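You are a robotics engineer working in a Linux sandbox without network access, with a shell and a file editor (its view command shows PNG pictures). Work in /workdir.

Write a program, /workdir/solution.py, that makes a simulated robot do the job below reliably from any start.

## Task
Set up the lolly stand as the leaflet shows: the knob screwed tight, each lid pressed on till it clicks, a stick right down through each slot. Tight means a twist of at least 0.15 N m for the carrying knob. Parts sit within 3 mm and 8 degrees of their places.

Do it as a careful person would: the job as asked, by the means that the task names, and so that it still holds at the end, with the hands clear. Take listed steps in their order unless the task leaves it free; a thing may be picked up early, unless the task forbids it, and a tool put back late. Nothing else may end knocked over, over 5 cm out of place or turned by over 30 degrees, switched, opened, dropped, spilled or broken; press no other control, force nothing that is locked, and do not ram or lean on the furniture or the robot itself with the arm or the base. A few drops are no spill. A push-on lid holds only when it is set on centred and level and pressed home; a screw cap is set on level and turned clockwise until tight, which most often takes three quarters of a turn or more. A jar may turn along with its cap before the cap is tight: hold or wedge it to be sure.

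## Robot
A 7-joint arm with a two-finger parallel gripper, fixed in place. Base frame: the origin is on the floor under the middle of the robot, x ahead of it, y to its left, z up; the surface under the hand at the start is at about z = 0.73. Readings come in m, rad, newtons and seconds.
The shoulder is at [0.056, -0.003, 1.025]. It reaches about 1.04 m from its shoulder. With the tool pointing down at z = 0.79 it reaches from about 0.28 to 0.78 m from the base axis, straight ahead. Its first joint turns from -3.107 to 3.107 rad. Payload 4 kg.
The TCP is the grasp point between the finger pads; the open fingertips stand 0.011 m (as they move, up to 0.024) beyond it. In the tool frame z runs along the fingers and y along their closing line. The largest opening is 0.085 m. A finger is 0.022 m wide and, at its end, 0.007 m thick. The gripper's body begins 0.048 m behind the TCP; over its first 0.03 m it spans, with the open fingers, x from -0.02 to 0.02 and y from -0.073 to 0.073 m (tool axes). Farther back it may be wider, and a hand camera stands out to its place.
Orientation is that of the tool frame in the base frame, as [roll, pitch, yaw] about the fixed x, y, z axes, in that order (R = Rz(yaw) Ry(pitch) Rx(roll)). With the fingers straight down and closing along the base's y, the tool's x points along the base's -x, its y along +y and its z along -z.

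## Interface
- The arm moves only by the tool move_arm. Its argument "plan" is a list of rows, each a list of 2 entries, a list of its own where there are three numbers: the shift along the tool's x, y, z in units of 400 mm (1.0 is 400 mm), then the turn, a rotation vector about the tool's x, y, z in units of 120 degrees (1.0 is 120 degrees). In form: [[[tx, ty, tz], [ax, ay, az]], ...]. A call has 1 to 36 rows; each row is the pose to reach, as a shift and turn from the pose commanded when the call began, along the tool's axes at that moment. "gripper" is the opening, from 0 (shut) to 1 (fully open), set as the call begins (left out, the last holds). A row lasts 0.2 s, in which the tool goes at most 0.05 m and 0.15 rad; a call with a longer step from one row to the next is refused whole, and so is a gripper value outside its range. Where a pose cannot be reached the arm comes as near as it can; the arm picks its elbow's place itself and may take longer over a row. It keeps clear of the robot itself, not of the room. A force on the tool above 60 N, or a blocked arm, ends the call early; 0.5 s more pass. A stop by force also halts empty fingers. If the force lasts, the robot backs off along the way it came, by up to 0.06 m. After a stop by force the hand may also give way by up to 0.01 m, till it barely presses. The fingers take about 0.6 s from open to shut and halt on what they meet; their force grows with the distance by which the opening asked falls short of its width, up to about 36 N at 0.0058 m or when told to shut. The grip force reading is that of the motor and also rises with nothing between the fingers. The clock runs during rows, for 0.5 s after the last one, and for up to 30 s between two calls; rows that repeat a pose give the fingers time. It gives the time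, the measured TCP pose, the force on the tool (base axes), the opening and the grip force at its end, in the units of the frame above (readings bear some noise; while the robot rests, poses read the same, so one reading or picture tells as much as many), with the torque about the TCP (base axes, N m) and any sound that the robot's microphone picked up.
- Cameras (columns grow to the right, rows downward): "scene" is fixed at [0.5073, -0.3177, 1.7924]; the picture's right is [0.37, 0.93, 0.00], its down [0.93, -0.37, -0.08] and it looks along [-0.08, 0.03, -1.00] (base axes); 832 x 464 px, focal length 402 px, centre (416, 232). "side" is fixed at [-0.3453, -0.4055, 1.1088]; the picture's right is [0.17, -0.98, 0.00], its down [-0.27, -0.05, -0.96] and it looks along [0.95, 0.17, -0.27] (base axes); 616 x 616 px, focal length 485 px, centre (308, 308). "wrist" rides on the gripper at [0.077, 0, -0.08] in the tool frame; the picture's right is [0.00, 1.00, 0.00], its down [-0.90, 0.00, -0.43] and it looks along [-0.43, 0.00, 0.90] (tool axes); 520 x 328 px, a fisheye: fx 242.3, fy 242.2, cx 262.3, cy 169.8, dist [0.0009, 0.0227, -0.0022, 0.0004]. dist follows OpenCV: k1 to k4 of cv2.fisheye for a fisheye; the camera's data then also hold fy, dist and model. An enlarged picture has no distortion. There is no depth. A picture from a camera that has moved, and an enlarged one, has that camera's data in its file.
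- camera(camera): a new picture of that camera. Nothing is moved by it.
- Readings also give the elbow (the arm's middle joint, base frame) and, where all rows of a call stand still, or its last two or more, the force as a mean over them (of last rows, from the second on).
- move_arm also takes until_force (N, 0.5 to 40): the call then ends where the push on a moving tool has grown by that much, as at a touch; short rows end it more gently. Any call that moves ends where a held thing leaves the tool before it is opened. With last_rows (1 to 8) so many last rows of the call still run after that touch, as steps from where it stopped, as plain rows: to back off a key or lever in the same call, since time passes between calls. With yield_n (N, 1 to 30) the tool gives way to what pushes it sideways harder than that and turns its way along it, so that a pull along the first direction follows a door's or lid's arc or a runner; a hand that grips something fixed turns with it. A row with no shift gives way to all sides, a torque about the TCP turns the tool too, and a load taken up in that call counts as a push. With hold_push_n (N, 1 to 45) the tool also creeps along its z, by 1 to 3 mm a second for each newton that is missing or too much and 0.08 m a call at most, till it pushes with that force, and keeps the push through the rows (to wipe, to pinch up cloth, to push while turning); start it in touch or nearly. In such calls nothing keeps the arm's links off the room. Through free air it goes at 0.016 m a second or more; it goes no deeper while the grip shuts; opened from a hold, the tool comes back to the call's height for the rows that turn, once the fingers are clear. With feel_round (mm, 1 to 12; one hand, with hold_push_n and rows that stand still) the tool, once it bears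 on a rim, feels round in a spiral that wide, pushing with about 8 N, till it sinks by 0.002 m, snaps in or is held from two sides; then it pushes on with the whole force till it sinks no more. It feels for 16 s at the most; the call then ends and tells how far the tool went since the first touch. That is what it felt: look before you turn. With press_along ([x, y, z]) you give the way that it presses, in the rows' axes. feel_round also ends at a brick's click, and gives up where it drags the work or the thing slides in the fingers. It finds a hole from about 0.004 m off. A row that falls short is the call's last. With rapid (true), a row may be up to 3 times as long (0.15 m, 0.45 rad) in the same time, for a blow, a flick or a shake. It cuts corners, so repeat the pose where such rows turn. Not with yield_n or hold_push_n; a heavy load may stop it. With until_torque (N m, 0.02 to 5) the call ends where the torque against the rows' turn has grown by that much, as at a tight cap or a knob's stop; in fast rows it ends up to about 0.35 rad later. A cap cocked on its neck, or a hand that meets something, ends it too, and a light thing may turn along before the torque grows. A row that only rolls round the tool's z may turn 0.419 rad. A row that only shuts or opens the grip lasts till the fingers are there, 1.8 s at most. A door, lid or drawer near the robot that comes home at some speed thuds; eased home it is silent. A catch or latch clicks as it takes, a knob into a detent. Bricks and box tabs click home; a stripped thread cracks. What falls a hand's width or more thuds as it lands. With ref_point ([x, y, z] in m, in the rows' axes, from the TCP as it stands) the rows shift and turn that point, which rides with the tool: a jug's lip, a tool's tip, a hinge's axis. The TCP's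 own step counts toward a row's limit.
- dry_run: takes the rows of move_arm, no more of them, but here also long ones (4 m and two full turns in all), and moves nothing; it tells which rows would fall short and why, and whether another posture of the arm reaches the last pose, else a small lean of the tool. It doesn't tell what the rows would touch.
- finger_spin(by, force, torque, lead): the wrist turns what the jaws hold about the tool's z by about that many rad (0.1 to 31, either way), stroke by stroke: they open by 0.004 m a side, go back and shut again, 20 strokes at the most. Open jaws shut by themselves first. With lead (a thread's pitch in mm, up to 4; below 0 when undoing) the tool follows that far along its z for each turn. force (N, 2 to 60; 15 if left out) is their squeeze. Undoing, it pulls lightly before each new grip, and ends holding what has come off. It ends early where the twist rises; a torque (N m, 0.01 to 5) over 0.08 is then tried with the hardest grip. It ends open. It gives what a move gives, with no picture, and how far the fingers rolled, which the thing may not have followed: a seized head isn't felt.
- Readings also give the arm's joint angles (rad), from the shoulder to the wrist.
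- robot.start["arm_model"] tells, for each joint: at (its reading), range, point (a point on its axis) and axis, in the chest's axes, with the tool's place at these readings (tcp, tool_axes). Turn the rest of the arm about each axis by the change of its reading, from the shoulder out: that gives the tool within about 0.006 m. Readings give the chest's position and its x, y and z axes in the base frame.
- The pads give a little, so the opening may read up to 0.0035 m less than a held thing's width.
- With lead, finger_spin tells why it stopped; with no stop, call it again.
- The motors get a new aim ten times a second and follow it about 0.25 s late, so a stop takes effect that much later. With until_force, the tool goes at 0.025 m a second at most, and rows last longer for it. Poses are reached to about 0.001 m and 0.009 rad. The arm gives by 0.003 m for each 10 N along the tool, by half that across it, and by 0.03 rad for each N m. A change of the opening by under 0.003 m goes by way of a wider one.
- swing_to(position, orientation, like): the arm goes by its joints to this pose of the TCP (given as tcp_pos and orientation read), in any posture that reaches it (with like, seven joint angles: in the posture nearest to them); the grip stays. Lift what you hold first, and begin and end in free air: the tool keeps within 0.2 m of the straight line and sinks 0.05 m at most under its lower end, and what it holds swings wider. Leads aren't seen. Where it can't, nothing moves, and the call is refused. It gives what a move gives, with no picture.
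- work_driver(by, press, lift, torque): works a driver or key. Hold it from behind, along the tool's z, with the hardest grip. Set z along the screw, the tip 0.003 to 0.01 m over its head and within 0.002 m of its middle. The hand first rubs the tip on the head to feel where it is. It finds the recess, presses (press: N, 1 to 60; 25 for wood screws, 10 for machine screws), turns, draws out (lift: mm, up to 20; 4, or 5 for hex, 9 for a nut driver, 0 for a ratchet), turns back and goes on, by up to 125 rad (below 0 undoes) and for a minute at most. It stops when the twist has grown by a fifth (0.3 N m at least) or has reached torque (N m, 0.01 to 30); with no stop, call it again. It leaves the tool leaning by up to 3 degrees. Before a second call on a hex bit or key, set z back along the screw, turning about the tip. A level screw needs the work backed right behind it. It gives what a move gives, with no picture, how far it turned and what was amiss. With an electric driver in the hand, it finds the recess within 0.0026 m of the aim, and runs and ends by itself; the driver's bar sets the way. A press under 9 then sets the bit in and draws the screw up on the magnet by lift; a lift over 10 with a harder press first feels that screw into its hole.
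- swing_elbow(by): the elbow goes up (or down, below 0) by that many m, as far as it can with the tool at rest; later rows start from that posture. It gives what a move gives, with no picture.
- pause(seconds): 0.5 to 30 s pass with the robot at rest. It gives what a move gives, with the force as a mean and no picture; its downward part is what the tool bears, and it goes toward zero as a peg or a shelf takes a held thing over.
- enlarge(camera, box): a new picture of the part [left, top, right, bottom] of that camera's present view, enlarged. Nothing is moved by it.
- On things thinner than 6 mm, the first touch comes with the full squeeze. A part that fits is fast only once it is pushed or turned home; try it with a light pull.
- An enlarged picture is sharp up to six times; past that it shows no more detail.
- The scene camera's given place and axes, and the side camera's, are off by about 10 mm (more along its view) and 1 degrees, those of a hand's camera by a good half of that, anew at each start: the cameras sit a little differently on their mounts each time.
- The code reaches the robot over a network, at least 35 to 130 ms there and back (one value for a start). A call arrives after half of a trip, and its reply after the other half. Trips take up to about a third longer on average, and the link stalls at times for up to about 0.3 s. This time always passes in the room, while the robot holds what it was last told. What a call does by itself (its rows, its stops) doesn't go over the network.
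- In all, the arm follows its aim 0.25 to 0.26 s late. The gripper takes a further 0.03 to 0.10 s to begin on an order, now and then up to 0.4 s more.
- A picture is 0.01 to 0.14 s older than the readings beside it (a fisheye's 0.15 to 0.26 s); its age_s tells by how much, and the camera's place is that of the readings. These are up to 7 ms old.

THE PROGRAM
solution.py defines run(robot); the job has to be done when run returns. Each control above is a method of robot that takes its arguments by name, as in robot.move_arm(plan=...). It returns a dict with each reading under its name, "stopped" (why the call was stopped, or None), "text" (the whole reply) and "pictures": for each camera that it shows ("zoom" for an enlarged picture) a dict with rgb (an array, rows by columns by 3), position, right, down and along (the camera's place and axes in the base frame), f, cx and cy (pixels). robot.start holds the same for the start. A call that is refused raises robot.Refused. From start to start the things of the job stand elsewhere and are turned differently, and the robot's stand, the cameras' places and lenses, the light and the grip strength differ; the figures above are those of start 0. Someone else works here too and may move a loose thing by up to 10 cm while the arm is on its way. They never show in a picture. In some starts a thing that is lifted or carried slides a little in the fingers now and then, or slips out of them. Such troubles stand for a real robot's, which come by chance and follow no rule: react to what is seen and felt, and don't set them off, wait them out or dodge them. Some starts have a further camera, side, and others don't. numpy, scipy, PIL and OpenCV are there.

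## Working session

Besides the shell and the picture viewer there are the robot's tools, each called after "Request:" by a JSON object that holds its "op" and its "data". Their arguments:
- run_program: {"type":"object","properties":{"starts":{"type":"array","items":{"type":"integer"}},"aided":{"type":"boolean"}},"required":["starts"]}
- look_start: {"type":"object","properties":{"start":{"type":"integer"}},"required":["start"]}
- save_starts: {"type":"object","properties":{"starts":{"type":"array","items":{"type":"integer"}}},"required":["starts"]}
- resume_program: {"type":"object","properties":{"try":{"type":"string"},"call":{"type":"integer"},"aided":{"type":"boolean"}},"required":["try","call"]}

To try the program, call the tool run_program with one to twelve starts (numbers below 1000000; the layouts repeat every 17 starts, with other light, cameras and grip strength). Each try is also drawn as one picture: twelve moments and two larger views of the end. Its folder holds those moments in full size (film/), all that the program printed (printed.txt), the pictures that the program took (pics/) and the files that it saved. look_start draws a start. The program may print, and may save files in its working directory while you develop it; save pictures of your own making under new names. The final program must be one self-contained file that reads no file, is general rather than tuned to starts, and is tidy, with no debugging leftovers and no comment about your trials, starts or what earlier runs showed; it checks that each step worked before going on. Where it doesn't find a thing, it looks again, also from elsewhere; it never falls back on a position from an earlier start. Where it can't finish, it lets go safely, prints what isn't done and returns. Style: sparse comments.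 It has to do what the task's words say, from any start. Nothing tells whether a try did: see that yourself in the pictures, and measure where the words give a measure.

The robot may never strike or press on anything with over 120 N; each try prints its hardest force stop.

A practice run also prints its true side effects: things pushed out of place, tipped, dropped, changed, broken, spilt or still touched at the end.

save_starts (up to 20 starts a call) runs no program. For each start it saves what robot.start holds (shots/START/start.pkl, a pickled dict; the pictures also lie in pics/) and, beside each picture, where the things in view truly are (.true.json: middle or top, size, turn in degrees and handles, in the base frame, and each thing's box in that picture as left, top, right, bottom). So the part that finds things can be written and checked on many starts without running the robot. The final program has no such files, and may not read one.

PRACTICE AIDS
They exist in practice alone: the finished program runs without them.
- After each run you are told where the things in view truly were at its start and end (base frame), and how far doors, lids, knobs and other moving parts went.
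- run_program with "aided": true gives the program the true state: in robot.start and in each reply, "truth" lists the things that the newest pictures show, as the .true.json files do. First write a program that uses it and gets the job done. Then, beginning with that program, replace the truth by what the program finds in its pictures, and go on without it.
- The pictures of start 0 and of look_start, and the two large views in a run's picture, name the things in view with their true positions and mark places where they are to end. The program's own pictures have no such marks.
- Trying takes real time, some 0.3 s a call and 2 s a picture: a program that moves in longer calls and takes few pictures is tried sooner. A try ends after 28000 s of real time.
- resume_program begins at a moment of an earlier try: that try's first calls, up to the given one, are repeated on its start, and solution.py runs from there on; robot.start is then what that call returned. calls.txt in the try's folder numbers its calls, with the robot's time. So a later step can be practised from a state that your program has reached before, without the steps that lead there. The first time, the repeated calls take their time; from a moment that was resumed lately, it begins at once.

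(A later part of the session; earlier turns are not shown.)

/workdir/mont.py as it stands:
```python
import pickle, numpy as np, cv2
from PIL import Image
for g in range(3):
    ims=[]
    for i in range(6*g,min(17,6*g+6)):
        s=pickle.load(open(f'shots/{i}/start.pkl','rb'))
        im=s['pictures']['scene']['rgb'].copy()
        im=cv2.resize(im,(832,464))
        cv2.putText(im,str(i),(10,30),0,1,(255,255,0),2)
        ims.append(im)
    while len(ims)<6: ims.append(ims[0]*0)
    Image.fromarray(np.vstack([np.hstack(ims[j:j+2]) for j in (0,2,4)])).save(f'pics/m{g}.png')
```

Request:
{"op": "run_program", "data": {"starts": [110,111,112,113,114,115,116,117,118,119,120,121], "aided": false}}

```text
start 110: the program ran to its end; ended at 1183 s after 525 calls; force stops 0; side effects: none; picture: runs/048_start110/film.png
truly, at the start (base frame, m): lolly stand base middle [0.558, 0.154, 0.777], turned 161.0 degrees; ring holder middle [0.732, 0.395, 0.741], turned -57.0 degrees; lolly mould middle [0.347, 0.093, 0.767], turned 65.0 degrees; lolly stick middle [0.698, -0.014, 0.795], turned 7.0 degrees; lolly mould middle [0.407, 0.236, 0.767], turned -1.0 degrees; lolly stick middle [0.701, -0.046, 0.795], turned 7.0 degrees; lolly mould middle [0.614, -0.09, 0.767], turned -2.0 degrees; lolly stick middle [0.705, -0.08, 0.795], turned 7.0 degrees; lolly mould middle [0.699, 0.157, 0.767], turned 20.0 degrees; lolly stick middle [0.709, -0.11, 0.795], turned 7.0 degrees; lolly mould middle [0.435, -0.068, 0.767], turned 33.0 degrees; lolly stick middle [0.713, -0.144, 0.795], turned 7.0 degrees; lolly mould middle [0.523, -0.107, 0.767], turned -80.0 degrees; lolly stick middle [0.717, -0.173, 0.795], turned 7.0 degrees; carrying knob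 middle [0.349, 0.269, 0.759], turned 78.0 degrees; mould lid middle [0.336, 0.357, 0.741], turned 87.0 degrees
truly, at the end (base frame, m): lolly stand base middle [0.558, 0.154, 0.777], turned 160.0 degrees; ring holder middle [0.557, 0.154, 0.798], turned -80.0 degrees; lolly mould middle [0.615, 0.133, 0.776], turned 67.0 degrees; lolly stick middle [0.7, -0.018, 0.795], turned 8.0 degrees; lolly mould middle [0.547, 0.214, 0.776], turned 62.0 degrees; lolly stick middle [0.606, 0.194, 0.799], turned 41.0 degrees; lolly mould middle [0.605, 0.193, 0.776], turned 47.0 degrees; lolly stick middle [0.705, -0.08, 0.795], turned 7.0 degrees; lolly mould middle [0.51, 0.114, 0.776], turned 23.0 degrees; lolly stick middle [0.709, -0.112, 0.795], turned 7.0 degrees; lolly mould middle [0.498, 0.174, 0.776], turned 15.0 degrees; lolly stick middle [0.61, 0.09, 0.736], turned -140.0 degrees; lolly mould middle [0.569, 0.092, 0.776], turned -154.0 degrees; lolly stick middle [0.717, -0.176, 0.795], turned 7.0 degrees; carrying knob middle [0.558, 0.154, 0.838], turned 82.0 degrees; mould lid middle [0.51, 0.114, 0.814], turned -141.0 degrees
Stopped: the stick is not where it was.
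Not fitted: 5 x stick.

start 111: the program ran to its end; ended at 906 s after 406 calls; force stops 0; side effects: none; picture: runs/048_start111/film.png
truly, at the start (base frame, m): lolly stand base middle [0.613, 0.173, 0.777], turned -85.0 degrees; ring holder middle [0.729, 0.394, 0.741], turned -59.0 degrees; lolly mould middle [0.569, 0.012, 0.767], turned 44.0 degrees; lolly stick middle [0.661, 0.054, 0.795], turned 3.0 degrees; lolly mould middle [0.419, -0.066, 0.767], turned -133.0 degrees; lolly stick middle [0.663, 0.022, 0.795], turned 3.0 degrees; lolly mould middle [0.821, -0.168, 0.767], turned -59.0 degrees; lolly stick middle [0.665, -0.012, 0.795], turned 3.0 degrees; lolly mould middle [0.741, 0.154, 0.767], turned -78.0 degrees; lolly stick middle [0.666, -0.042, 0.795], turned 3.0 degrees; lolly mould middle [0.436, 0.097, 0.767], turned 115.0 degrees; lolly stick middle [0.668, -0.076, 0.795], turned 3.0 degrees; lolly mould middle [0.611, -0.181, 0.767], turned 12.0 degrees; lolly stick middle [0.67, -0.106, 0.795], turned 3.0 degrees; carrying knob middle [0.512, 0.326, 0.759], turned -93.0 degrees; mould lid middle [0.279, 0.409, 0.741], turned 83.0 degrees
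truly, at the end (base frame, m): lolly stand base middle [0.614, 0.17, 0.777], turned -86.0 degrees; ring holder middle [0.614, 0.17, 0.798], turned -86.0 degrees; lolly mould middle [0.618, 0.108, 0.776], turned -42.0 degrees; lolly stick middle [0.559, 0.197, 0.799], turned 34.0 degrees; lolly mould middle [0.67, 0.143, 0.776], turned -159.0 degrees; lolly stick middle [0.665, 0.203, 0.799], turned 34.0 degrees; lolly mould middle [0.559, 0.197, 0.776], turned -56.0 degrees; lolly stick middle [0.671, 0.143, 0.799], turned 34.0 degrees; lolly mould middle [0.665, 0.204, 0.776], turned -74.0 degrees; lolly stick middle [0.61, 0.231, 0.799], turned 34.0 degrees; lolly mould middle [0.61, 0.232, 0.776], turned -166.0 degrees; lolly stick middle [0.618, 0.107, 0.799], turned 34.0 degrees; lolly mould middle [0.563, 0.135, 0.776], turned 55.0 degrees; lolly stick middle [0.563, 0.134, 0.799], turned 34.0 degrees; carrying knob middle [0.614, 0.17, 0.838], turned -125.0 degrees; mould lid middle [0.67, 0.143, 0.814], turned 34.0 degrees
The lolly stand is set up.

start 112: the program ran to its end; ended at 895 s after 396 calls; force stops 0; side effects: none; picture: runs/048_start112/film.png
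truly, at the start (base frame, m): lolly stand base middle [0.667, 0.025, 0.777], turned -164.0 degrees; ring holder middle [0.725, 0.25, 0.741], turned -60.0 degrees; lolly mould middle [0.594, -0.204, 0.767], turned 119.0 degrees; lolly stick middle [0.717, -0.191, 0.795], turned -6.0 degrees; lolly mould middle [0.397, -0.265, 0.767], turned -4.0 degrees; lolly stick middle [0.713, -0.222, 0.795], turned -6.0 degrees; lolly mould middle [0.576, -0.286, 0.767], turned 49.0 degrees; lolly stick middle [0.71, -0.256, 0.795], turned -6.0 degrees; lolly mould middle [0.413, 0.01, 0.767], turned 48.0 degrees; lolly stick middle [0.706, -0.286, 0.795], turned -6.0 degrees; lolly mould middle [0.424, -0.132, 0.767], turned 66.0 degrees; lolly stick middle [0.703, -0.32, 0.795], turned -6.0 degrees; lolly mould middle [0.501, -0.123, 0.767], turned -101.0 degrees; lolly stick middle [0.699, -0.35, 0.795], turned -6.0 degrees; carrying knob middle [0.503, 0.102, 0.759], turned 111.0 degrees; mould lid middle [0.372, 0.236, 0.741], turned 109.0 degrees
truly, at the end (base frame, m): lolly stand base middle [0.581, 0.03, 0.777], turned -163.0 degrees; ring holder middle [0.58, 0.03, 0.798], turned -102.0 degrees; lolly mould middle [0.568, -0.032, 0.776], turned -142.0 degrees; lolly stick middle [0.52, 0.011, 0.799], turned 19.0 degrees; lolly mould middle [0.535, 0.071, 0.776], turned -17.0 degrees; lolly stick middle [0.627, -0.012, 0.799], turned 19.0 degrees; lolly mould middle [0.639, 0.048, 0.776], turned 106.0 degrees; lolly stick middle [0.594, 0.091, 0.799], turned 20.0 degrees; lolly mould middle [0.52, 0.011, 0.776], turned 51.0 degrees; lolly stick middle [0.567, -0.033, 0.799], turned 17.0 degrees; lolly mould middle [0.627, -0.011, 0.776], turned 84.0 degrees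; lolly stick middle [0.535, 0.071, 0.799], turned 18.0 degrees; lolly mould middle [0.593, 0.091, 0.776], turned -7.0 degrees; lolly stick middle [0.638, 0.047, 0.799], turned 18.0 degrees; carrying knob middle [0.581, 0.03, 0.838], turned 144.0 degrees; mould lid middle [0.535, 0.071, 0.814], turned -161.0 degrees
The lolly stand is set up.

start 113: the program ran to its end; ended at 850 s after 393 calls; force stops 0; side effects: none; picture: runs/048_start113/film.png
truly, at the start (base frame, m): lolly stand base middle [0.607, 0.034, 0.777], turned 1.0 degrees; ring holder middle [0.741, 0.303, 0.741], turned -62.0 degrees; lolly mould middle [0.736, 0.113, 0.767], turned 96.0 degrees; lolly stick middle [0.737, -0.023, 0.795], turned -1.0 degrees; lolly mould middle [0.609, -0.265, 0.767], turned 136.0 degrees; lolly stick middle [0.736, -0.055, 0.795], turned -1.0 degrees; lolly mould middle [0.468, 0.035, 0.767], turned -68.0 degrees; lolly stick middle [0.735, -0.089, 0.795], turned -1.0 degrees; lolly mould middle [0.425, 0.152, 0.767], turned -127.0 degrees; lolly stick middle [0.734, -0.119, 0.795], turned -1.0 degrees; lolly mould middle [0.612, -0.104, 0.767], turned 170.0 degrees; lolly stick middle [0.733, -0.153, 0.795], turned -1.0 degrees; lolly mould middle [0.478, -0.052, 0.767], turned -69.0 degrees; lolly stick middle [0.733, -0.183, 0.795], turned -1.0 degrees; carrying knob middle [0.402, 0.067, 0.759], turned 149.0 degrees; mould lid middle [0.5, 0.375, 0.741], turned -90.0 degrees
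truly, at the end (base frame, m): lolly stand base middle [0.606, 0.032, 0.777], turned -1.0 degrees; ring holder middle [0.606, 0.031, 0.798], turned -61.0 degrees; lolly mould middle [0.543, 0.033, 0.776], turned 93.0 degrees; lolly stick middle [0.543, 0.032, 0.799], turned -1.0 degrees; lolly mould middle [0.668, 0.03, 0.776], turned 159.0 degrees; lolly stick middle [0.576, 0.085, 0.799], turned 0.0 degrees; lolly mould middle [0.638, 0.084, 0.776], turned -61.0 degrees; lolly stick middle [0.636, -0.023, 0.799], turned 0.0 degrees; lolly mould middle [0.637, -0.023, 0.776], turned 150.0 degrees; lolly stick middle [0.638, 0.083, 0.799], turned -3.0 degrees; lolly mould middle [0.574, -0.023, 0.776], turned -109.0 degrees; lolly stick middle [0.667, 0.03, 0.799], turned -1.0 degrees; lolly mould middle [0.577, 0.086, 0.776], turned -113.0 degrees; lolly stick middle [0.574, -0.023, 0.799], turned 0.0 degrees; carrying knob middle [0.606, 0.032, 0.838], turned 119.0 degrees; mould lid middle [0.543, 0.033, 0.814], turned -2.0 degrees
The lolly stand is set up.

start 114: the program ran to its end; ended at 897 s after 389 calls; force stops 0; side effects: none; picture: runs/048_start114/film.png
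truly, at the start (base frame, m): lolly stand base middle [0.589, -0.411, 0.777], turned -139.0 degrees; ring holder middle [0.827, -0.345, 0.741], turned -109.0 degrees; lolly mould middle [0.417, -0.752, 0.767], turned 49.0 degrees; lolly stick middle [0.425, -0.532, 0.795], turned -33.0 degrees; lolly mould middle [0.456, -0.312, 0.767], turned 112.0 degrees; lolly stick middle [0.408, -0.559, 0.795], turned -33.0 degrees; lolly mould middle [0.254, -0.426, 0.767], turned 0.0 degrees; lolly stick middle [0.389, -0.587, 0.795], turned -33.0 degrees; lolly mould middle [0.572, -0.605, 0.767], turned -65.0 degrees; lolly stick middle [0.373, -0.612, 0.795], turned -33.0 degrees; lolly mould middle [0.392, -0.462, 0.767], turned -61.0 degrees; lolly stick middle [0.354, -0.641, 0.795], turned -33.0 degrees; lolly mould middle [0.221, -0.55, 0.767], turned 81.0 degrees; lolly stick middle [0.337, -0.666, 0.795], turned -33.0 degrees; carrying knob middle [0.493, -0.23, 0.759], turned -124.0 degrees; mould lid middle [0.623, -0.104, 0.741], turned -95.0 degrees
truly, at the end (base frame, m): lolly stand base middle [0.589, -0.411, 0.777], turned -139.0 degrees; ring holder middle [0.588, -0.411, 0.798], turned -139.0 degrees; lolly mould middle [0.541, -0.451, 0.776], turned 133.0 degrees; lolly stick middle [0.647, -0.433, 0.799], turned -18.0 degrees; lolly mould middle [0.599, -0.473, 0.776], turned 70.0 degrees; lolly stick middle [0.634, -0.371, 0.799], turned -19.0 degrees; lolly mould middle [0.635, -0.371, 0.776], turned 78.0 degrees; lolly stick middle [0.529, -0.391, 0.799], turned -19.0 degrees; lolly mould middle [0.529, -0.391, 0.776], turned -53.0 degrees; lolly stick middle [0.576, -0.351, 0.799], turned -20.0 degrees; lolly mould middle [0.576, -0.35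, 0.776], turned -96.0 degrees; lolly stick middle [0.541, -0.452, 0.799], turned -20.0 degrees; lolly mould middle [0.647, -0.432, 0.776], turned 123.0 degrees; lolly stick middle [0.599, -0.473, 0.799], turned -20.0 degrees; carrying knob middle [0.589, -0.411, 0.838], turned -126.0 degrees; mould lid middle [0.576, -0.35, 0.814], turned -20.0 degrees
The lolly stand is set up.

start 115: the program ran to its end; ended at 892 s after 417 calls; force stops 0; side effects: none; picture: runs/048_start115/film.png
truly, at the start (base frame, m): lolly stand base middle [0.589, 0.289, 0.777], turned -9.0 degrees; ring holder middle [0.725, 0.55, 0.741], turned -60.0 degrees; lolly mould middle [0.618, 0.033, 0.767], turned -98.0 degrees; lolly stick middle [0.725, 0.161, 0.795], turned 0.0 degrees; lolly mould middle [0.542, 0.058, 0.767], turned -35.0 degrees; lolly stick middle [0.725, 0.129, 0.795], turned 0.0 degrees; lolly mould middle [0.496, 0.156, 0.767], turned -99.0 degrees; lolly stick middle [0.725, 0.095, 0.795], turned 0.0 degrees; lolly mould middle [0.822, 0.027, 0.767], turned 175.0 degrees; lolly stick middle [0.725, 0.065, 0.795], turned 0.0 degrees; lolly mould middle [0.431, 0.304, 0.767], turned 90.0 degrees; lolly stick middle [0.725, 0.031, 0.795], turned 0.0 degrees; lolly mould middle [0.662, -0.057, 0.767], turned 174.0 degrees; lolly stick middle [0.725, 0.001, 0.795], turned 0.0 degrees; carrying knob middle [0.451, 0.364, 0.759], turned -130.0 degrees; mould lid middle [0.407, 0.623, 0.741], turned -88.0 degrees
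truly, at the end (base frame, m): lolly stand base middle [0.659, 0.271, 0.777], turned -7.0 degrees; ring holder middle [0.658, 0.272, 0.798], turned -128.0 degrees; lolly mould middle [0.683, 0.214, 0.776], turned -129.0 degrees; lolly stick middle [0.698, 0.321, 0.799], turned 53.0 degrees; lolly mould middle [0.697, 0.321, 0.776], turned 11.0 degrees; lolly stick middle [0.721, 0.264, 0.799], turned 52.0 degrees; lolly mould middle [0.635, 0.329, 0.776], turned -45.0 degrees; lolly stick middle [0.683, 0.214, 0.799], turned 53.0 degrees; lolly mould middle [0.622, 0.222, 0.776], turned -160.0 degrees; lolly stick middle [0.636, 0.329, 0.799], turned 54.0 degrees; lolly mould middle [0.721, 0.264, 0.776], turned 75.0 degrees; lolly stick middle [0.621, 0.222, 0.799], turned 53.0 degrees; lolly mould middle [0.597, 0.278, 0.776], turned 113.0 degrees; lolly stick middle [0.598, 0.279, 0.799], turned 53.0 degrees; carrying knob middle [0.659, 0.271, 0.838], turned -167.0 degrees; mould lid middle [0.721, 0.264, 0.814], turned -128.0 degrees
The lolly stand is set up.

start 116: the program ran to its end; ended at 873 s after 391 calls; force stops 0; side effects: none; picture: runs/048_start116/film.png
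truly, at the start (base frame, m): lolly stand base middle [0.656, 0.107, 0.777], turned 49.0 degrees; ring holder middle [0.725, 0.35, 0.741], turned -60.0 degrees; lolly mould middle [0.514, -0.136, 0.767], turned -109.0 degrees; lolly stick middle [0.748, -0.038, 0.795], turned 1.0 degrees; lolly mould middle [0.491, 0.033, 0.767], turned -121.0 degrees; lolly stick middle [0.748, -0.07, 0.795], turned 1.0 degrees; lolly mould middle [0.355, -0.096, 0.767], turned -37.0 degrees; lolly stick middle [0.749, -0.104, 0.795], turned 1.0 degrees; lolly mould middle [0.639, -0.246, 0.767], turned 53.0 degrees; lolly stick middle [0.749, -0.134, 0.795], turned 1.0 degrees; lolly mould middle [0.383, 0.042, 0.767], turned -163.0 degrees; lolly stick middle [0.75, -0.168, 0.795], turned 1.0 degrees; lolly mould middle [0.665, -0.062, 0.767], turned 143.0 degrees; lolly stick middle [0.75, -0.198, 0.795], turned 1.0 degrees; carrying knob middle [0.454, 0.113, 0.759], turned 9.0 degrees; mould lid middle [0.299, 0.336, 0.741], turned 38.0 degrees
truly, at the end (base frame, m): lolly stand base middle [0.656, 0.107, 0.777], turned 48.0 degrees; ring holder middle [0.656, 0.107, 0.798], turned -71.0 degrees; lolly mould middle [0.637, 0.166, 0.776], turned 15.0 degrees; lolly stick middle [0.716, 0.095, 0.799], turned -11.0 degrees; lolly mould middle [0.717, 0.096, 0.776], turned -145.0 degrees; lolly stick middle [0.637, 0.165, 0.799], turned -12.0 degrees; lolly mould middle [0.595, 0.12, 0.776], turned -40.0 degrees; lolly stick middle [0.615, 0.061, 0.799], turned -12.0 degrees; lolly mould middle [0.616, 0.061, 0.776], turned 161.0 degrees; lolly stick middle [0.697, 0.154, 0.799], turned -13.0 degrees; lolly mould middle [0.676, 0.05, 0.776], turned 166.0 degrees; lolly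 stick middle [0.675, 0.05, 0.799], turned -11.0 degrees; lolly mould middle [0.697, 0.155, 0.776], turned 161.0 degrees; lolly stick middle [0.595, 0.12, 0.799], turned -11.0 degrees; carrying knob middle [0.656, 0.107, 0.838], turned 21.0 degrees; mould lid middle [0.595, 0.12, 0.814], turned -11.0 degrees
The lolly stand is set up.

start 117: the program ran to its end; ended at 876 s after 395 calls; force stops 0; side effects: none; picture: runs/048_start117/film.png
truly, at the start (base frame, m): lolly stand base middle [0.615, 0.115, 0.777], turned -90.0 degrees; ring holder middle [0.725, 0.35, 0.741], turned -60.0 degrees; lolly mould middle [0.613, -0.006, 0.767], turned 91.0 degrees; lolly stick middle [0.74, -0.016, 0.795], turned -9.0 degrees; lolly mould middle [0.591, -0.208, 0.767], turned 23.0 degrees; lolly stick middle [0.736, -0.047, 0.795], turned -9.0 degrees; lolly mould middle [0.379, 0.016, 0.767], turned 102.0 degrees; lolly stick middle [0.731, -0.081, 0.795], turned -9.0 degrees; lolly mould middle [0.464, 0.107, 0.767], turned 131.0 degrees; lolly stick middle [0.726, -0.11, 0.795], turned -9.0 degrees; lolly mould middle [0.582, -0.098, 0.767], turned 22.0 degrees; lolly stick middle [0.721, -0.144, 0.795], turned -9.0 degrees; lolly mould middle [0.397, -0.131, 0.767], turned 152.0 degrees; lolly stick middle [0.717, -0.174, 0.795], turned -9.0 degrees; carrying knob middle [0.479, 0.199, 0.759], turned -82.0 degrees; mould lid middle [0.498, 0.401, 0.741], turned -77.0 degrees
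truly, at the end (base frame, m): lolly stand base middle [0.617, 0.113, 0.777], turned -90.0 degrees; ring holder middle [0.617, 0.113, 0.798], turned -91.0 degrees; lolly mould middle [0.67, 0.083, 0.776], turned 30.0 degrees; lolly stick middle [0.67, 0.144, 0.799], turned 31.0 degrees; lolly mould middle [0.617, 0.176, 0.776], turned 137.0 degrees; lolly stick middle [0.618, 0.176, 0.799], turned 31.0 degrees; lolly mould middle [0.563, 0.084, 0.776], turned 110.0 degrees; lolly stick middle [0.565, 0.145, 0.799], turned 29.0 degrees; lolly mould middle [0.564, 0.145, 0.776], turned 69.0 degrees; lolly stick middle [0.564, 0.084, 0.799], turned 28.0 degrees; lolly mould middle [0.616, 0.052, 0.776], turned 128.0 degrees; lolly stick middle [0.616, 0.052, 0.799], turned 29.0 degrees; lolly mould middle [0.67, 0.145, 0.776], turned -156.0 degrees; lolly stick middle [0.671, 0.083, 0.799], turned 29.0 degrees; carrying knob middle [0.617, 0.113, 0.838], turned -105.0 degrees; mould lid middle [0.67, 0.145, 0.814], turned 31.0 degrees
The lolly stand is set up.

start 118: the program ran to its end; ended at 936 s after 419 calls; force stops 0; side effects: none; picture: runs/048_start118/film.png
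truly, at the start (base frame, m): lolly stand base middle [0.666, 0.122, 0.777], turned 2.0 degrees; ring holder middle [0.735, 0.352, 0.741], turned -59.0 degrees; lolly mould middle [0.441, 0.069, 0.767], turned -77.0 degrees; lolly stick middle [0.695, -0.067, 0.795], turned 9.0 degrees; lolly mould middle [0.523, -0.088, 0.767], turned -170.0 degrees; lolly stick middle [0.7, -0.099, 0.795], turned 9.0 degrees; lolly mould middle [0.535, 0.112, 0.767], turned 180.0 degrees; lolly stick middle [0.705, -0.133, 0.795], turned 9.0 degrees; lolly mould middle [0.471, -0.185, 0.767], turned 76.0 degrees; lolly stick middle [0.709, -0.162, 0.795], turned 9.0 degrees; lolly mould middle [0.438, -0.105, 0.767], turned -3.0 degrees; lolly stick middle [0.714, -0.196, 0.795], turned 9.0 degrees; lolly mould middle [0.392, -0.229, 0.767], turned 86.0 degrees; lolly stick middle [0.719, -0.226, 0.795], turned 9.0 degrees; carrying knob middle [0.515, 0.187, 0.759], turned -125.0 degrees; mould lid middle [0.338, 0.277, 0.741], turned 20.0 degrees
truly, at the end (base frame, m): lolly stand base middle [0.663, 0.124, 0.777], turned 1.0 degrees; ring holder middle [0.663, 0.125, 0.798], turned -59.0 degrees; lolly mould middle [0.692, 0.178, 0.776], turned -60.0 degrees; lolly stick middle [0.599, 0.124, 0.799], turned 1.0 degrees; lolly mould middle [0.724, 0.126, 0.776], turned -163.0 degrees; lolly stick middle [0.724, 0.126, 0.799], turned 1.0 degrees; lolly mould middle [0.6, 0.124, 0.776], turned -179.0 degrees; lolly stick middle [0.629, 0.179, 0.799], turned 3.0 degrees; lolly mould middle [0.633, 0.071, 0.776], turned 161.0 degrees; lolly stick middle [0.692, 0.178, 0.799], turned 0.0 degrees; lolly mould middle [0.694, 0.073, 0.776], turned 1.0 degrees; lolly stick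 middle [0.633, 0.071, 0.799], turned -175.0 degrees; lolly mould middle [0.63, 0.179, 0.776], turned -113.0 degrees; lolly stick middle [0.694, 0.073, 0.799], turned 2.0 degrees; carrying knob middle [0.663, 0.124, 0.838], turned 166.0 degrees; mould lid middle [0.633, 0.071, 0.814], turned -178.0 degrees
The lolly stand is set up.

start 119: the program ran to its end; ended at 862 s after 391 calls; force stops 0; side effects: none; picture: runs/048_start119/film.png
truly, at the start (base frame, m): lolly stand base middle [0.598, -0.36, 0.777], turned -137.0 degrees; ring holder middle [0.831, -0.265, 0.741], turned -105.0 degrees; lolly mould middle [0.415, -0.345, 0.767], turned -107.0 degrees; lolly stick middle [0.521, -0.53, 0.795], turned -35.0 degrees; lolly mould middle [0.223, -0.395, 0.767], turned 147.0 degrees; lolly stick middle [0.502, -0.557, 0.795], turned -35.0 degrees; lolly mould middle [0.273, -0.314, 0.767], turned -64.0 degrees; lolly stick middle [0.483, -0.585, 0.795], turned -35.0 degrees; lolly mould middle [0.459, -0.445, 0.767], turned 38.0 degrees; lolly stick middle [0.466, -0.609, 0.795], turned -35.0 degrees; lolly mould middle [0.307, -0.416, 0.767], turned 17.0 degrees; lolly stick middle [0.446, -0.637, 0.795], turned -35.0 degrees; lolly mould middle [0.339, -0.562, 0.767], turned -49.0 degrees; lolly stick middle [0.429, -0.662, 0.795], turned -35.0 degrees; carrying knob middle [0.524, -0.162, 0.759], turned -2.0 degrees; mould lid middle [0.655, -0.131, 0.741], turned 100.0 degrees
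truly, at the end (base frame, m): lolly stand base middle [0.599, -0.357, 0.777], turned -137.0 degrees; ring holder middle [0.598, -0.357, 0.798], turned -137.0 degrees; lolly mould middle [0.658, -0.373, 0.776], turned -77.0 degrees; lolly stick middle [0.643, -0.314, 0.799], turned -16.0 degrees; lolly mould middle [0.643, -0.314, 0.776], turned -136.0 degrees; lolly stick middle [0.553, -0.399, 0.799], turned -16.0 degrees; lolly mould middle [0.539, -0.338, 0.776], turned -31.0 degrees; lolly stick middle [0.538, -0.338, 0.799], turned -19.0 degrees; lolly mould middle [0.553, -0.399, 0.776], turned -3.0 degrees; lolly stick middle [0.612, -0.417, 0.799], turned -17.0 degrees; lolly mould middle [0.613, -0.416, 0.776], turned 30.0 degrees; lolly stick middle [0.657, -0.372, 0.799], turned -17.0 degrees; lolly mould middle [0.585, -0.295, 0.776], turned -17.0 degrees; lolly stick middle [0.584, -0.295, 0.799], turned -17.0 degrees; carrying knob middle [0.599, -0.357, 0.838], turned -25.0 degrees; mould lid middle [0.658, -0.373, 0.814], turned 163.0 degrees
The lolly stand is set up.

start 120: the program ran to its end; ended at 932 s after 402 calls; force stops 0; side effects: none; picture: runs/048_start120/film.png
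truly, at the start (base frame, m): lolly stand base middle [0.615, 0.023, 0.777], turned -90.0 degrees; ring holder middle [0.725, 0.25, 0.741], turned -60.0 degrees; lolly mould middle [0.451, -0.222, 0.767], turned -119.0 degrees; lolly stick middle [0.727, -0.104, 0.795], turned -5.0 degrees; lolly mould middle [0.736, -0.025, 0.767], turned 9.0 degrees; lolly stick middle [0.724, -0.136, 0.795], turned -5.0 degrees; lolly mould middle [0.689, -0.349, 0.767], turned -178.0 degrees; lolly stick middle [0.721, -0.17, 0.795], turned -5.0 degrees; lolly mould middle [0.502, -0.144, 0.767], turned -165.0 degrees; lolly stick middle [0.718, -0.2, 0.795], turned -5.0 degrees; lolly mould middle [0.587, -0.196, 0.767], turned 72.0 degrees; lolly stick middle [0.715, -0.234, 0.795], turned -5.0 degrees; lolly mould middle [0.803, -0.304, 0.767], turned -67.0 degrees; lolly stick middle [0.712, -0.263, 0.795], turned -5.0 degrees; carrying knob middle [0.381, -0.053, 0.759], turned -146.0 degrees; mould lid middle [0.474, 0.273, 0.741], turned 92.0 degrees
truly, at the end (base frame, m): lolly stand base middle [0.679, 0.091, 0.777], turned -91.0 degrees; ring holder middle [0.678, 0.092, 0.798], turned -91.0 degrees; lolly mould middle [0.68, 0.155, 0.776], turned -37.0 degrees; lolly stick middle [0.623, 0.062, 0.799], turned 28.0 degrees; lolly mould middle [0.624, 0.062, 0.776], turned 76.0 degrees; lolly stick middle [0.676, 0.031, 0.799], turned 28.0 degrees; lolly mould middle [0.732, 0.06, 0.776], turned -155.0 degrees; lolly stick middle [0.681, 0.155, 0.799], turned 29.0 degrees; lolly mould middle [0.732, 0.123, 0.776], turned -121.0 degrees; lolly stick middle [0.732, 0.123, 0.799], turned 29.0 degrees; lolly mould middle [0.677, 0.031, 0.776], turned -176.0 degrees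; lolly stick middle [0.732, 0.06, 0.799], turned 29.0 degrees; lolly mould middle [0.625, 0.125, 0.776], turned -39.0 degrees; lolly stick middle [0.625, 0.125, 0.799], turned 28.0 degrees; carrying knob middle [0.679, 0.091, 0.838], turned -146.0 degrees; mould lid middle [0.732, 0.123, 0.814], turned 29.0 degrees
The lolly stand is set up.

start 121: the program ran to its end; ended at 924 s after 400 calls; force stops 0; side effects: none; picture: runs/048_start121/film.png
truly, at the start (base frame, m): lolly stand base middle [0.637, -0.01, 0.777], turned 176.0 degrees; ring holder middle [0.732, 0.24, 0.741], turned -54.0 degrees; lolly mould middle [0.548, -0.149, 0.767], turned 12.0 degrees; lolly stick middle [0.742, -0.148, 0.795], turned -5.0 degrees; lolly mould middle [0.422, -0.09, 0.767], turned 128.0 degrees; lolly stick middle [0.739, -0.18, 0.795], turned -5.0 degrees; lolly mould middle [0.643, -0.171, 0.767], turned -29.0 degrees; lolly stick middle [0.735, -0.214, 0.795], turned -5.0 degrees; lolly mould middle [0.429, -0.349, 0.767], turned -96.0 degrees; lolly stick middle [0.733, -0.243, 0.795], turned -5.0 degrees; lolly mould middle [0.54, -0.215, 0.767], turned -94.0 degrees; lolly stick middle [0.729, -0.278, 0.795], turned -5.0 degrees; lolly mould middle [0.441, -0.274, 0.767], turned 169.0 degrees; lolly stick middle [0.727, -0.307, 0.795], turned -5.0 degrees; carrying knob middle [0.441, 0.054, 0.759], turned -140.0 degrees; mould lid middle [0.498, 0.294, 0.741], turned 3.0 degrees
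truly, at the end (base frame, m): lolly stand base middle [0.636, -0.01, 0.777], turned 176.0 degrees; ring holder middle [0.636, -0.01, 0.798], turned -64.0 degrees; lolly mould middle [0.672, 0.041, 0.776], turned 127.0 degrees; lolly stick middle [0.602, -0.063, 0.799], turned -3.0 degrees; lolly mould middle [0.575, -0.005, 0.776], turned 138.0 degrees; lolly stick middle [0.662, -0.068, 0.799], turned -4.0 degrees; lolly mould middle [0.699, -0.015, 0.776], turned -18.0 degrees; lolly stick middle [0.672, 0.04, 0.799], turned -4.0 degrees; lolly mould middle [0.602, -0.062, 0.776], turned 4.0 degrees; lolly stick middle [0.61, 0.045, 0.799], turned -3.0 degrees; lolly mould middle [0.61, 0.046, 0.776], turned -137.0 degrees; lolly stick middle [0.574, -0.005, 0.799], turned -4.0 degrees; lolly mould middle [0.663, -0.067, 0.776], turned 150.0 degrees; lolly stick middle [0.699, -0.016, 0.799], turned -4.0 degrees; carrying knob middle [0.636, -0.01, 0.838], turned -166.0 degrees; mould lid middle [0.61, 0.046, 0.814], turned -4.0 degrees
The lolly stand is set up.
```

View /workdir/runs/048_start110/film.png

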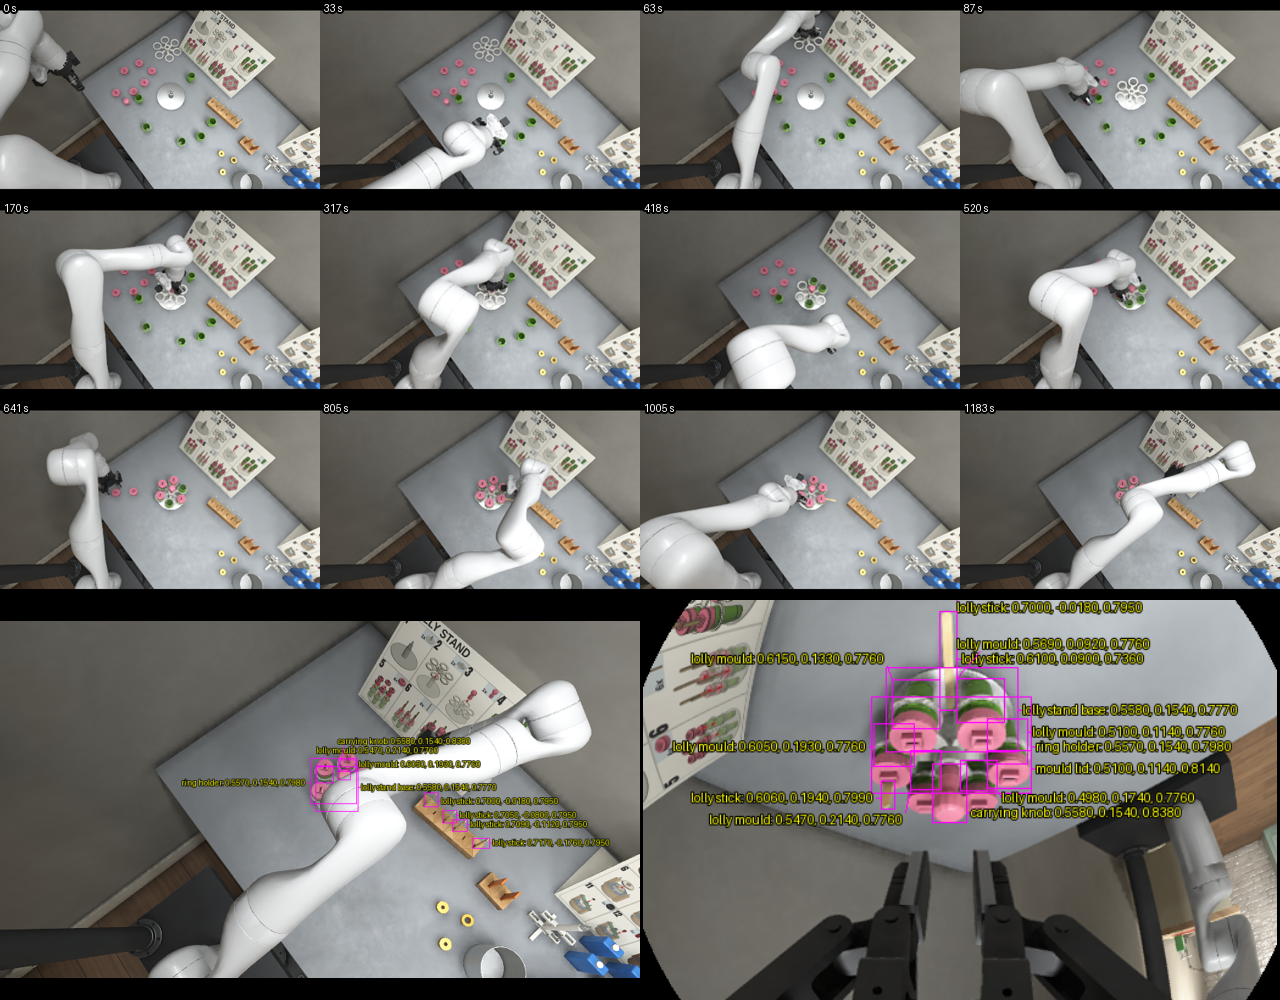

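```bash
cd /workdir && ls runs/048_start110 && ls runs/048_start110/pics | tail -150 | grep png | tr '\n' ' ' && sed -n 335,530p runs/048_start110/calls.txt | cut -c1-200
```

```text
calls.txt
film
film.png
pics
printed.txt
solution.py
349_zoom.png 352_zoom.png 359_wrist.png 361_wrist.png 363_wrist.png 365_wrist.png 367_wrist.png 371_zoom.png 375_wrist.png 377_wrist.png 379_wrist.png 381_zoom.png 385_zoom.png 389_zoom.png 394_zoom.png 399_zoom.png 403_zoom.png 408_zoom.png 412_zoom.png 417_zoom.png 421_wrist.png 423_wrist.png 425_wrist.png 428_zoom.png 430_zoom.png 432_zoom.png 436_zoom.png 440_wrist.png 442_wrist.png 444_wrist.png 446_zoom.png 450_zoom.png 455_zoom.png 457_zoom.png 461_wrist.png 463_wrist.png 465_wrist.png 467_zoom.png 471_wrist.png 473_wrist.png 475_wrist.png 477_zoom.png 482_wrist.png 484_wrist.png 486_wrist.png 488_zoom.png 492_zoom.png 496_wrist.png 498_wrist.png 500_wrist.png 502_zoom.png 506_wrist.png 509_wrist.png 511_wrist.png 513_zoom.png 517_zoom.png 521_wrist.png 523_wrist.png 525_wrist.png 527_zoom.png 531_wrist.png 533_wrist.png 535_wrist.png 538_zoom.png 542_zoom.png 544_zoom.png 548_wrist.png 550_wrist.png 552_wrist.png 554_zoom.png 556_zoom.png 560_wrist.png 562_wrist.png 564_wrist.png 566_zoom.png 335 808.6 s move_arm
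336 813.4 s move_arm
337 815.2 s move_arm
338 815.3 s camera
339 817.4 s move_arm
340 817.5 s camera
341 819.7 s move_arm
342 819.8 s camera
343 827.6 s move_arm
344 827.8 s enlarge
345 829.0 s move_arm
346 830.4 s move_arm
347 833.5 s move_arm
348 833.7 s enlarge
349 835.0 s move_arm
350 836.4 s move_arm
351 839.4 s move_arm
352 839.5 s enlarge
353 841.0 s move_arm
354 842.5 s move_arm
355 844.0 s move_arm
356 847.0 s move_arm
357 847.1 s enlarge
358 848.8 s move_arm
359 850.2 s move_arm
360 853.1 s move_arm
361 853.2 s enlarge
362 854.8 s move_arm
363 856.2 s move_arm
364 859.1 s move_arm
365 859.2 s enlarge
366 860.5 s move_arm
367 861.9 s move_arm
368 863.5 s move_arm
369 866.5 s move_arm
370 866.6 s enlarge
371 868.0 s move_arm
372 869.4 s move_arm
373 872.7 s move_arm
374 872.8 s enlarge
375 874.1 s move_arm
376 875.7 s move_arm
377 877.1 s move_arm
378 880.4 s move_arm
379 880.5 s enlarge
380 882.0 s move_arm
381 886.9 s move_arm
382 888.7 s move_arm
383 888.8 s camera
384 890.8 s move_arm
385 890.9 s camera
386 893.2 s move_arm
387 893.3 s camera
388 904.0 s move_arm
389 904.1 s enlarge
390 907.5 s move_arm
391 907.6 s enlarge
392 911.6 s move_arm
393 911.8 s enlarge
394 913.3 s move_arm
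395 914.7 s move_arm
396 918.0 s move_arm
397 918.1 s enlarge
398 919.5 s move_arm
399 924.4 s move_arm
400 926.2 s move_arm
401 926.3 s camera
402 928.3 s move_arm
403 928.4 s camera
404 930.7 s move_arm
405 930.8 s camera
406 939.2 s move_arm
407 939.3 s enlarge
408 940.9 s move_arm
409 942.3 s move_arm
410 945.5 s move_arm
411 945.6 s enlarge
412 947.1 s move_arm
413 948.5 s move_arm
414 952.0 s move_arm
415 952.1 s enlarge
416 955.2 s move_arm
417 955.3 s enlarge
418 956.8 s move_arm
419 961.6 s move_arm
420 963.5 s move_arm
421 963.5 s camera
422 965.6 s move_arm
423 965.7 s camera
424 967.9 s move_arm
425 968.0 s camera
426 976.8 s move_arm
427 976.9 s enlarge
428 978.4 s move_arm
429 983.3 s move_arm
430 985.1 s move_arm
431 985.2 s camera
432 987.2 s move_arm
433 987.4 s camera
434 989.6 s move_arm
435 989.7 s camera
436 999.1 s move_arm
437 999.2 s enlarge
438 1000.6 s move_arm
439 1005.3 s move_arm
440 1007.1 s move_arm
441 1007.2 s camera
442 1009.2 s move_arm
443 1009.3 s camera
444 1011.6 s move_arm
445 1011.7 s camera
446 1021.1 s move_arm
447 1021.2 s enlarge
448 1022.9 s move_arm
449 1024.3 s move_arm
450 1027.7 s move_arm
451 1027.8 s enlarge
452 1029.2 s move_arm
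453 1034.1 s move_arm
454 1035.9 s move_arm
455 1036.0 s camera
456 1038.0 s move_arm
457 1038.3 s camera
458 1040.8 s move_arm
459 1040.9 s camera
460 1050.5 s move_arm
461 1050.6 s enlarge
462 1052.1 s move_arm
463 1056.3 s move_arm
464 1058.2 s move_arm
465 1058.3 s camera
466 1060.3 s move_arm
467 1060.4 s camera
468 1062.6 s move_arm
469 1062.8 s camera
470 1071.6 s move_arm
471 1071.7 s enlarge
472 1073.2 s move_arm
473 1074.7 s move_arm
474 1078.1 s move_arm
475 1078.2 s enlarge
476 1079.7 s move_arm
477 1084.5 s move_arm
478 1086.5 s move_arm
479 1086.7 s camera
480 1088.7 s move_arm
481 1088.8 s camera
482 1091.0 s move_arm
483 1091.2 s camera
484 1101.0 s move_arm
485 1101.1 s enlarge
486 1102.5 s move_arm
487 1107.4 s move_arm
488 1109.2 s move_arm
489 1109.3 s camera
490 1111.3 s move_arm
491 1111.4 s camera
492 1113.7 s move_arm
493 1113.8 s camera
494 1122.6 s move_arm
495 1122.7 s enlarge
496 1124.3 s move_arm
497 1125.7 s move_arm
498 1129.1 s move_arm
499 1129.2 s enlarge
500 1132.8 s move_arm
501 1132.9 s enlarge
502 1134.4 s move_arm
503 1139.2 s move_arm
504 1141.0 s move_arm
505 1141.2 s camera
506 1142.8 s move_arm
507 1142.9 s camera
508 1145.1 s move_arm
509 1145.2 s camera
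510 1153.3 s move_arm
511 1153.4 s enlarge
512 1156.8 s move_arm
513 1156.9 s enlarge
514 1158.4 s move_arm
515 1163.2 s move_arm
516 1165.0 s move_arm
517 1165.1 s camera
518 1167.2 s move_arm
519 1167.3 s camera
520 1169.5 s move_arm
521 1169.6 s camera
522 1179.6 s move_arm
523 1179.7 s enlarge
524 1181.2 s move_arm
525 1183.0 s move_arm
```

```bash
cd /workdir && cat dev/mont.py; cat dev/resume.py; cat src/z_debug.py; sed -n 305,336p runs/048_start110/calls.txt; ls runs/048_start110/pics | grep png | tr '\n' ' ' | tail -c 1500
```

```text
import sys, numpy as np, cv2
from PIL import Image
out=sys.argv[1]; cols=int(sys.argv[2]); w=int(sys.argv[3]); fs=sys.argv[4:]
ims=[]
for f in fs:
    im=np.array(Image.open(f).convert('RGB')); h=int(im.shape[0]*w/im.shape[1])
    im=cv2.resize(im,(w,h),interpolation=cv2.INTER_AREA if w<im.shape[1] else cv2.INTER_CUBIC)
    cv2.putText(im,f.split('/')[-1][:-4],(3,14),0,.45,(255,255,0),1); ims.append(im)
H=max(i.shape[0] for i in ims)
ims=[np.pad(i,((0,H-i.shape[0]),(0,0),(0,0))) for i in ims]
while len(ims)%cols: ims.append(ims[0]*0)
Image.fromarray(np.vstack([np.hstack(ims[j:j+cols]) for j in range(0,len(ims),cols)])).save(out)
# resume.py RUN CALL body.py : solution.py that rebuilds the job as it was at that call and runs body(job)
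import sys,glob,subprocess
run,call,body=sys.argv[1],int(sys.argv[2]),open(sys.argv[3]).read()
subprocess.run(['python','/workdir/dev/build.py'])
import pickle
snaps=pickle.load(open(f'/workdir/runs/{run}/snaps.pkl','rb'))
x=[s for s in snaps if s['n']<=call][-1]; first=[s for s in snaps if any(k=='stick' for k,_ in s['things'])][0]
st=pickle.load(open(f'/workdir/shots/{int(run[9:])%17}/start.pkl','rb'))
import json,numpy as np
lens=json.load(open(f'/workdir/runs/{run}/pics/000_wrist.json'))
L=lambda a:np.asarray(a).tolist()
state=dict(error=L(x['error']),table=float(x['table']),things=[(k,L(p)) for k,p in x['things']],stand=x['stand'],walls=L(x['walls']),clutter=L(x['clutter']),leaflets=L(x['leaflets']),places=[L(p[:3,3]) for k,p in first['things'] if k!='stick'],point=L(st['arm_model']['point']),lens={k:lens[k] for k in ('f','cx','cy')})
open('/workdir/solution.py','a').write(f'''
DROPS = {{}}
S = {state!r}
{body}
def _run(robot):
    robot.start = dict(robot.start, arm_model=dict(point=S['point']), pictures=dict(wrist=dict(S['lens'], rgb=np.zeros((328, 520, 3)))))
    job = Job(robot); sc = job.scene
    sc.error[:], sc.table, sc.things = S['error'], S['table'], [Thing(k, np.array(p)) for k, p in S['things']]
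    sc.walls, sc.clutter, sc.leaflets = list(np.array(S['walls'])), np.array(S['clutter']).reshape(-1, 4), list(np.array(S['leaflets']))
    job.stand, job.places = [sc.things[i] for i in S['stand']], np.array(S['places'])
    job.rack, job.centre = job.loose('rack')[0], np.median(job.places, 0)
    body(job)
''')


import pickle, traceback, time
np.set_printoptions(precision=4, suppress=True, linewidth=220, legacy='1.25')
_D = dict(f=None, t=0, snaps=[], truth=[], n=0)
def log(*a):
    if _D['f'] is None: _D['f'] = open('debug.txt', 'w', buffering=1)
    print('%3d %6.1f' % (_D['n'], _D['t']), *[round(float(x), 4) if isinstance(x, (float, np.floating)) else x for x in a], file=_D['f'])
def trace(arm, n, options):
    r = arm.reply
    skip = ('stopped','text','time','tcp_pos','orientation','ft_force','moment','width','grasp_force','joint angles','elbow','chest position','chest axes','truth','pictures',"joints allow a turn about the tool's z of")
    log('    .', n, options, np.array(r['tcp_pos']), 'd', np.round((r['tcp_pos'] - arm.pose[:3, 3]) * 1e3, 1), 'F', r['ft_force'], 'M', r['moment'][2], 'w', r['width'], 'j', np.round(r['joint angles'], 1), (r['stopped'] or '')[:150], {k: v for k, v in r.items() if k not in skip and not k.startswith('stopped')} or '')
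def change(a, b, about=None):
    R = np.eye(3) if about is None else about[:3, :3]
    return 'shift %s turn %s' % (np.round((b[:3, 3] - a[:3, 3]) @ R * 1e3, 1), np.round(np.degrees(rotvec(b[:3, :3] @ a[:3, :3].T) @ R), 1))
def snap(job, view):
    T = job.scene.things
    _D['snaps'].append(dict(n=_D['n'], error=job.scene.error.copy(), table=job.scene.table, width=view.width, things=[(t.kind, t.pose.copy()) for t in T],
        stand=[T.index(t) for t in job.stand], held=T.index(job.hold.part) if job.hold else None, truth=_D['truth'], walls=job.scene.walls, clutter=job.scene.clutter, leaflets=job.scene.leaflets))
def compare(job, *things):
    names = dict(base='base', holder='holder', knob='knob', mould='lolly mould', lid='lid', stick='stick', rack='rack')
    for t in things:
        c = [x for x in _D['truth'] if names[t.kind] in x['name']]
        m = t.ball()[0]
        if c:
            x = min(c, key=lambda x: norm(m - x['centre']))
            if norm(m - x['centre']) < .03:
                per = dict(base=60, holder=60, lid=180, stick=180).get(t.kind)
                log('   vs truth', t.kind, np.round((m - x['centre']) * 1e3, 1), 'yaw', round(wrap(np.degrees(t.yaw) - x['yaw'], per), 1) if per else '', 'tilt', round(np.degrees(lean(t.pose)), 1), x['tilt'])
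DROPS = {}
def test_drop(job, way):
    hold, arm, rng = job.hold, job.arm, np.random.default_rng()
    kind = hold.part.kind
    when = _D.setdefault('when' + kind, list(rng.choice(np.arange(1, 7), DROPS.get(kind, 0), replace=False)))
    if job.to_do(kind) in when and hold.handling is HANDLING[kind] and norm(hold.part.origin - hold.rest[:3, 3]) < .01:
        when.remove(job.to_do(kind))
        way_ = unit(way[-2][:3, 3] - way[0][:3, 3]); h = rng.uniform(0, max(norm(way[-2][:3, 3] - way[0][:3, 3]) - .08, 0)); log('TEST DROP', kind, h)
        arm.move(way[0], frame(origin=way_ * h) @ way[0])
        try: arm.run([frame(origin=way_ * .03 * k) @ arm.pose for k in (1, 2)], gripper=(arm.width + .012) / .085); arm.grip(0)
        except Setback: arm.grip(0)
        job.carry_along()
class _Robot:
    def __init__(s, robot): s.r, s.start, s.Refused = robot, robot.start, robot.Refused
    def __getattr__(s, name):
        def call(**kw):
            r = getattr(s.r, name)(**kw); _D['n'] += 1; _D['t'] = r.get('time', _D['t'])
            if r.get('truth') and r.get('pictures'): _D['truth'] = r['truth']
            return r
        return call
_run = run
def run(robot):
    try: _run(_Robot(robot))
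    except Exception:
        log(traceback.format_exc()); print(traceback.format_exc()[-300:])
    finally:
        pickle.dump(_D['snaps'], open('snaps.pkl', 'wb')); log('cpu', time.process_time())
305 732.8 s enlarge
306 734.9 s move_arm
307 735.7 s move_arm
308 735.8 s enlarge
309 737.7 s move_arm
310 739.6 s move_arm
311 742.9 s move_arm
312 744.1 s move_arm
313 747.8 s move_arm
314 748.0 s enlarge
315 750.0 s move_arm
316 750.8 s move_arm
317 750.9 s enlarge
318 752.6 s move_arm
319 754.2 s move_arm
320 755.6 s move_arm
321 758.3 s move_arm
322 760.4 s move_arm
323 760.5 s camera
324 762.5 s move_arm
325 762.6 s camera
326 765.1 s move_arm
327 765.2 s camera
328 776.9 s move_arm
329 777.0 s camera
330 789.8 s move_arm
331 789.9 s camera
332 805.1 s move_arm
333 807.0 s swing_elbow
334 807.1 s enlarge
335 808.6 s move_arm
336 813.4 s move_arm
ng 206_zoom.png 208_zoom.png 210_zoom.png 213_zoom.png 217_zoom.png 226_zoom.png 228_zoom.png 230_zoom.png 233_zoom.png 238_zoom.png 244_zoom.png 246_zoom.png 248_zoom.png 251_zoom.png 256_zoom.png 262_zoom.png 264_zoom.png 266_zoom.png 270_zoom.png 274_zoom.png 282_zoom.png 284_zoom.png 287_zoom.png 290_zoom.png 294_zoom.png 297_zoom.png 305_zoom.png 308_zoom.png 311_zoom.png 315_zoom.png 323_zoom.png 325_zoom.png 328_zoom.png 332_zoom.png 338_zoom.png 340_zoom.png 343_zoom.png 349_zoom.png 352_zoom.png 359_wrist.png 361_wrist.png 363_wrist.png 365_wrist.png 367_wrist.png 371_zoom.png 375_wrist.png 377_wrist.png 379_wrist.png 381_zoom.png 385_zoom.png 389_zoom.png 394_zoom.png 399_zoom.png 403_zoom.png 408_zoom.png 412_zoom.png 417_zoom.png 421_wrist.png 423_wrist.png 425_wrist.png 428_zoom.png 430_zoom.png 432_zoom.png 436_zoom.png 440_wrist.png 442_wrist.png 444_wrist.png 446_zoom.png 450_zoom.png 455_zoom.png 457_zoom.png 461_wrist.png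 463_wrist.png 465_wrist.png 467_zoom.png 471_wrist.png 473_wrist.png 475_wrist.png 477_zoom.png 482_wrist.png 484_wrist.png 486_wrist.png 488_zoom.png 492_zoom.png 496_wrist.png 498_wrist.png 500_wrist.png 502_zoom.png 506_wrist.png 509_wrist.png 511_wrist.png 513_zoom.png 517_zoom.png 521_wrist.png 523_wrist.png 525_wrist.png 527_zoom.png 531_wrist.png 533_wrist.png 535_wrist.png 538_zoom.png 542_zoom.png 544_zoom.png 548_wrist.png 550_wrist.png 552_wrist.png 554_zoom.png 556_zoom.png 560_wrist.png 562_wrist.png 564_wrist.png 566_zoom.png 
```

```bash
cd /workdir/runs/048_start110/pics && python /workdir/dev/mont.py /tmp/m110.png 5 300 349_zoom.png 352_zoom.png 359_wrist.png 361_wrist.png 367_wrist.png 371_zoom.png 381_zoom.png 385_zoom.png 389_zoom.png 394_zoom.png 399_zoom.png 417_zoom.png 428_zoom.png 430_zoom.png 432_zoom.png 446_zoom.png 467_zoom.png 477_zoom.png 554_zoom.png 566_zoom.png
```

```text
(no output)
```

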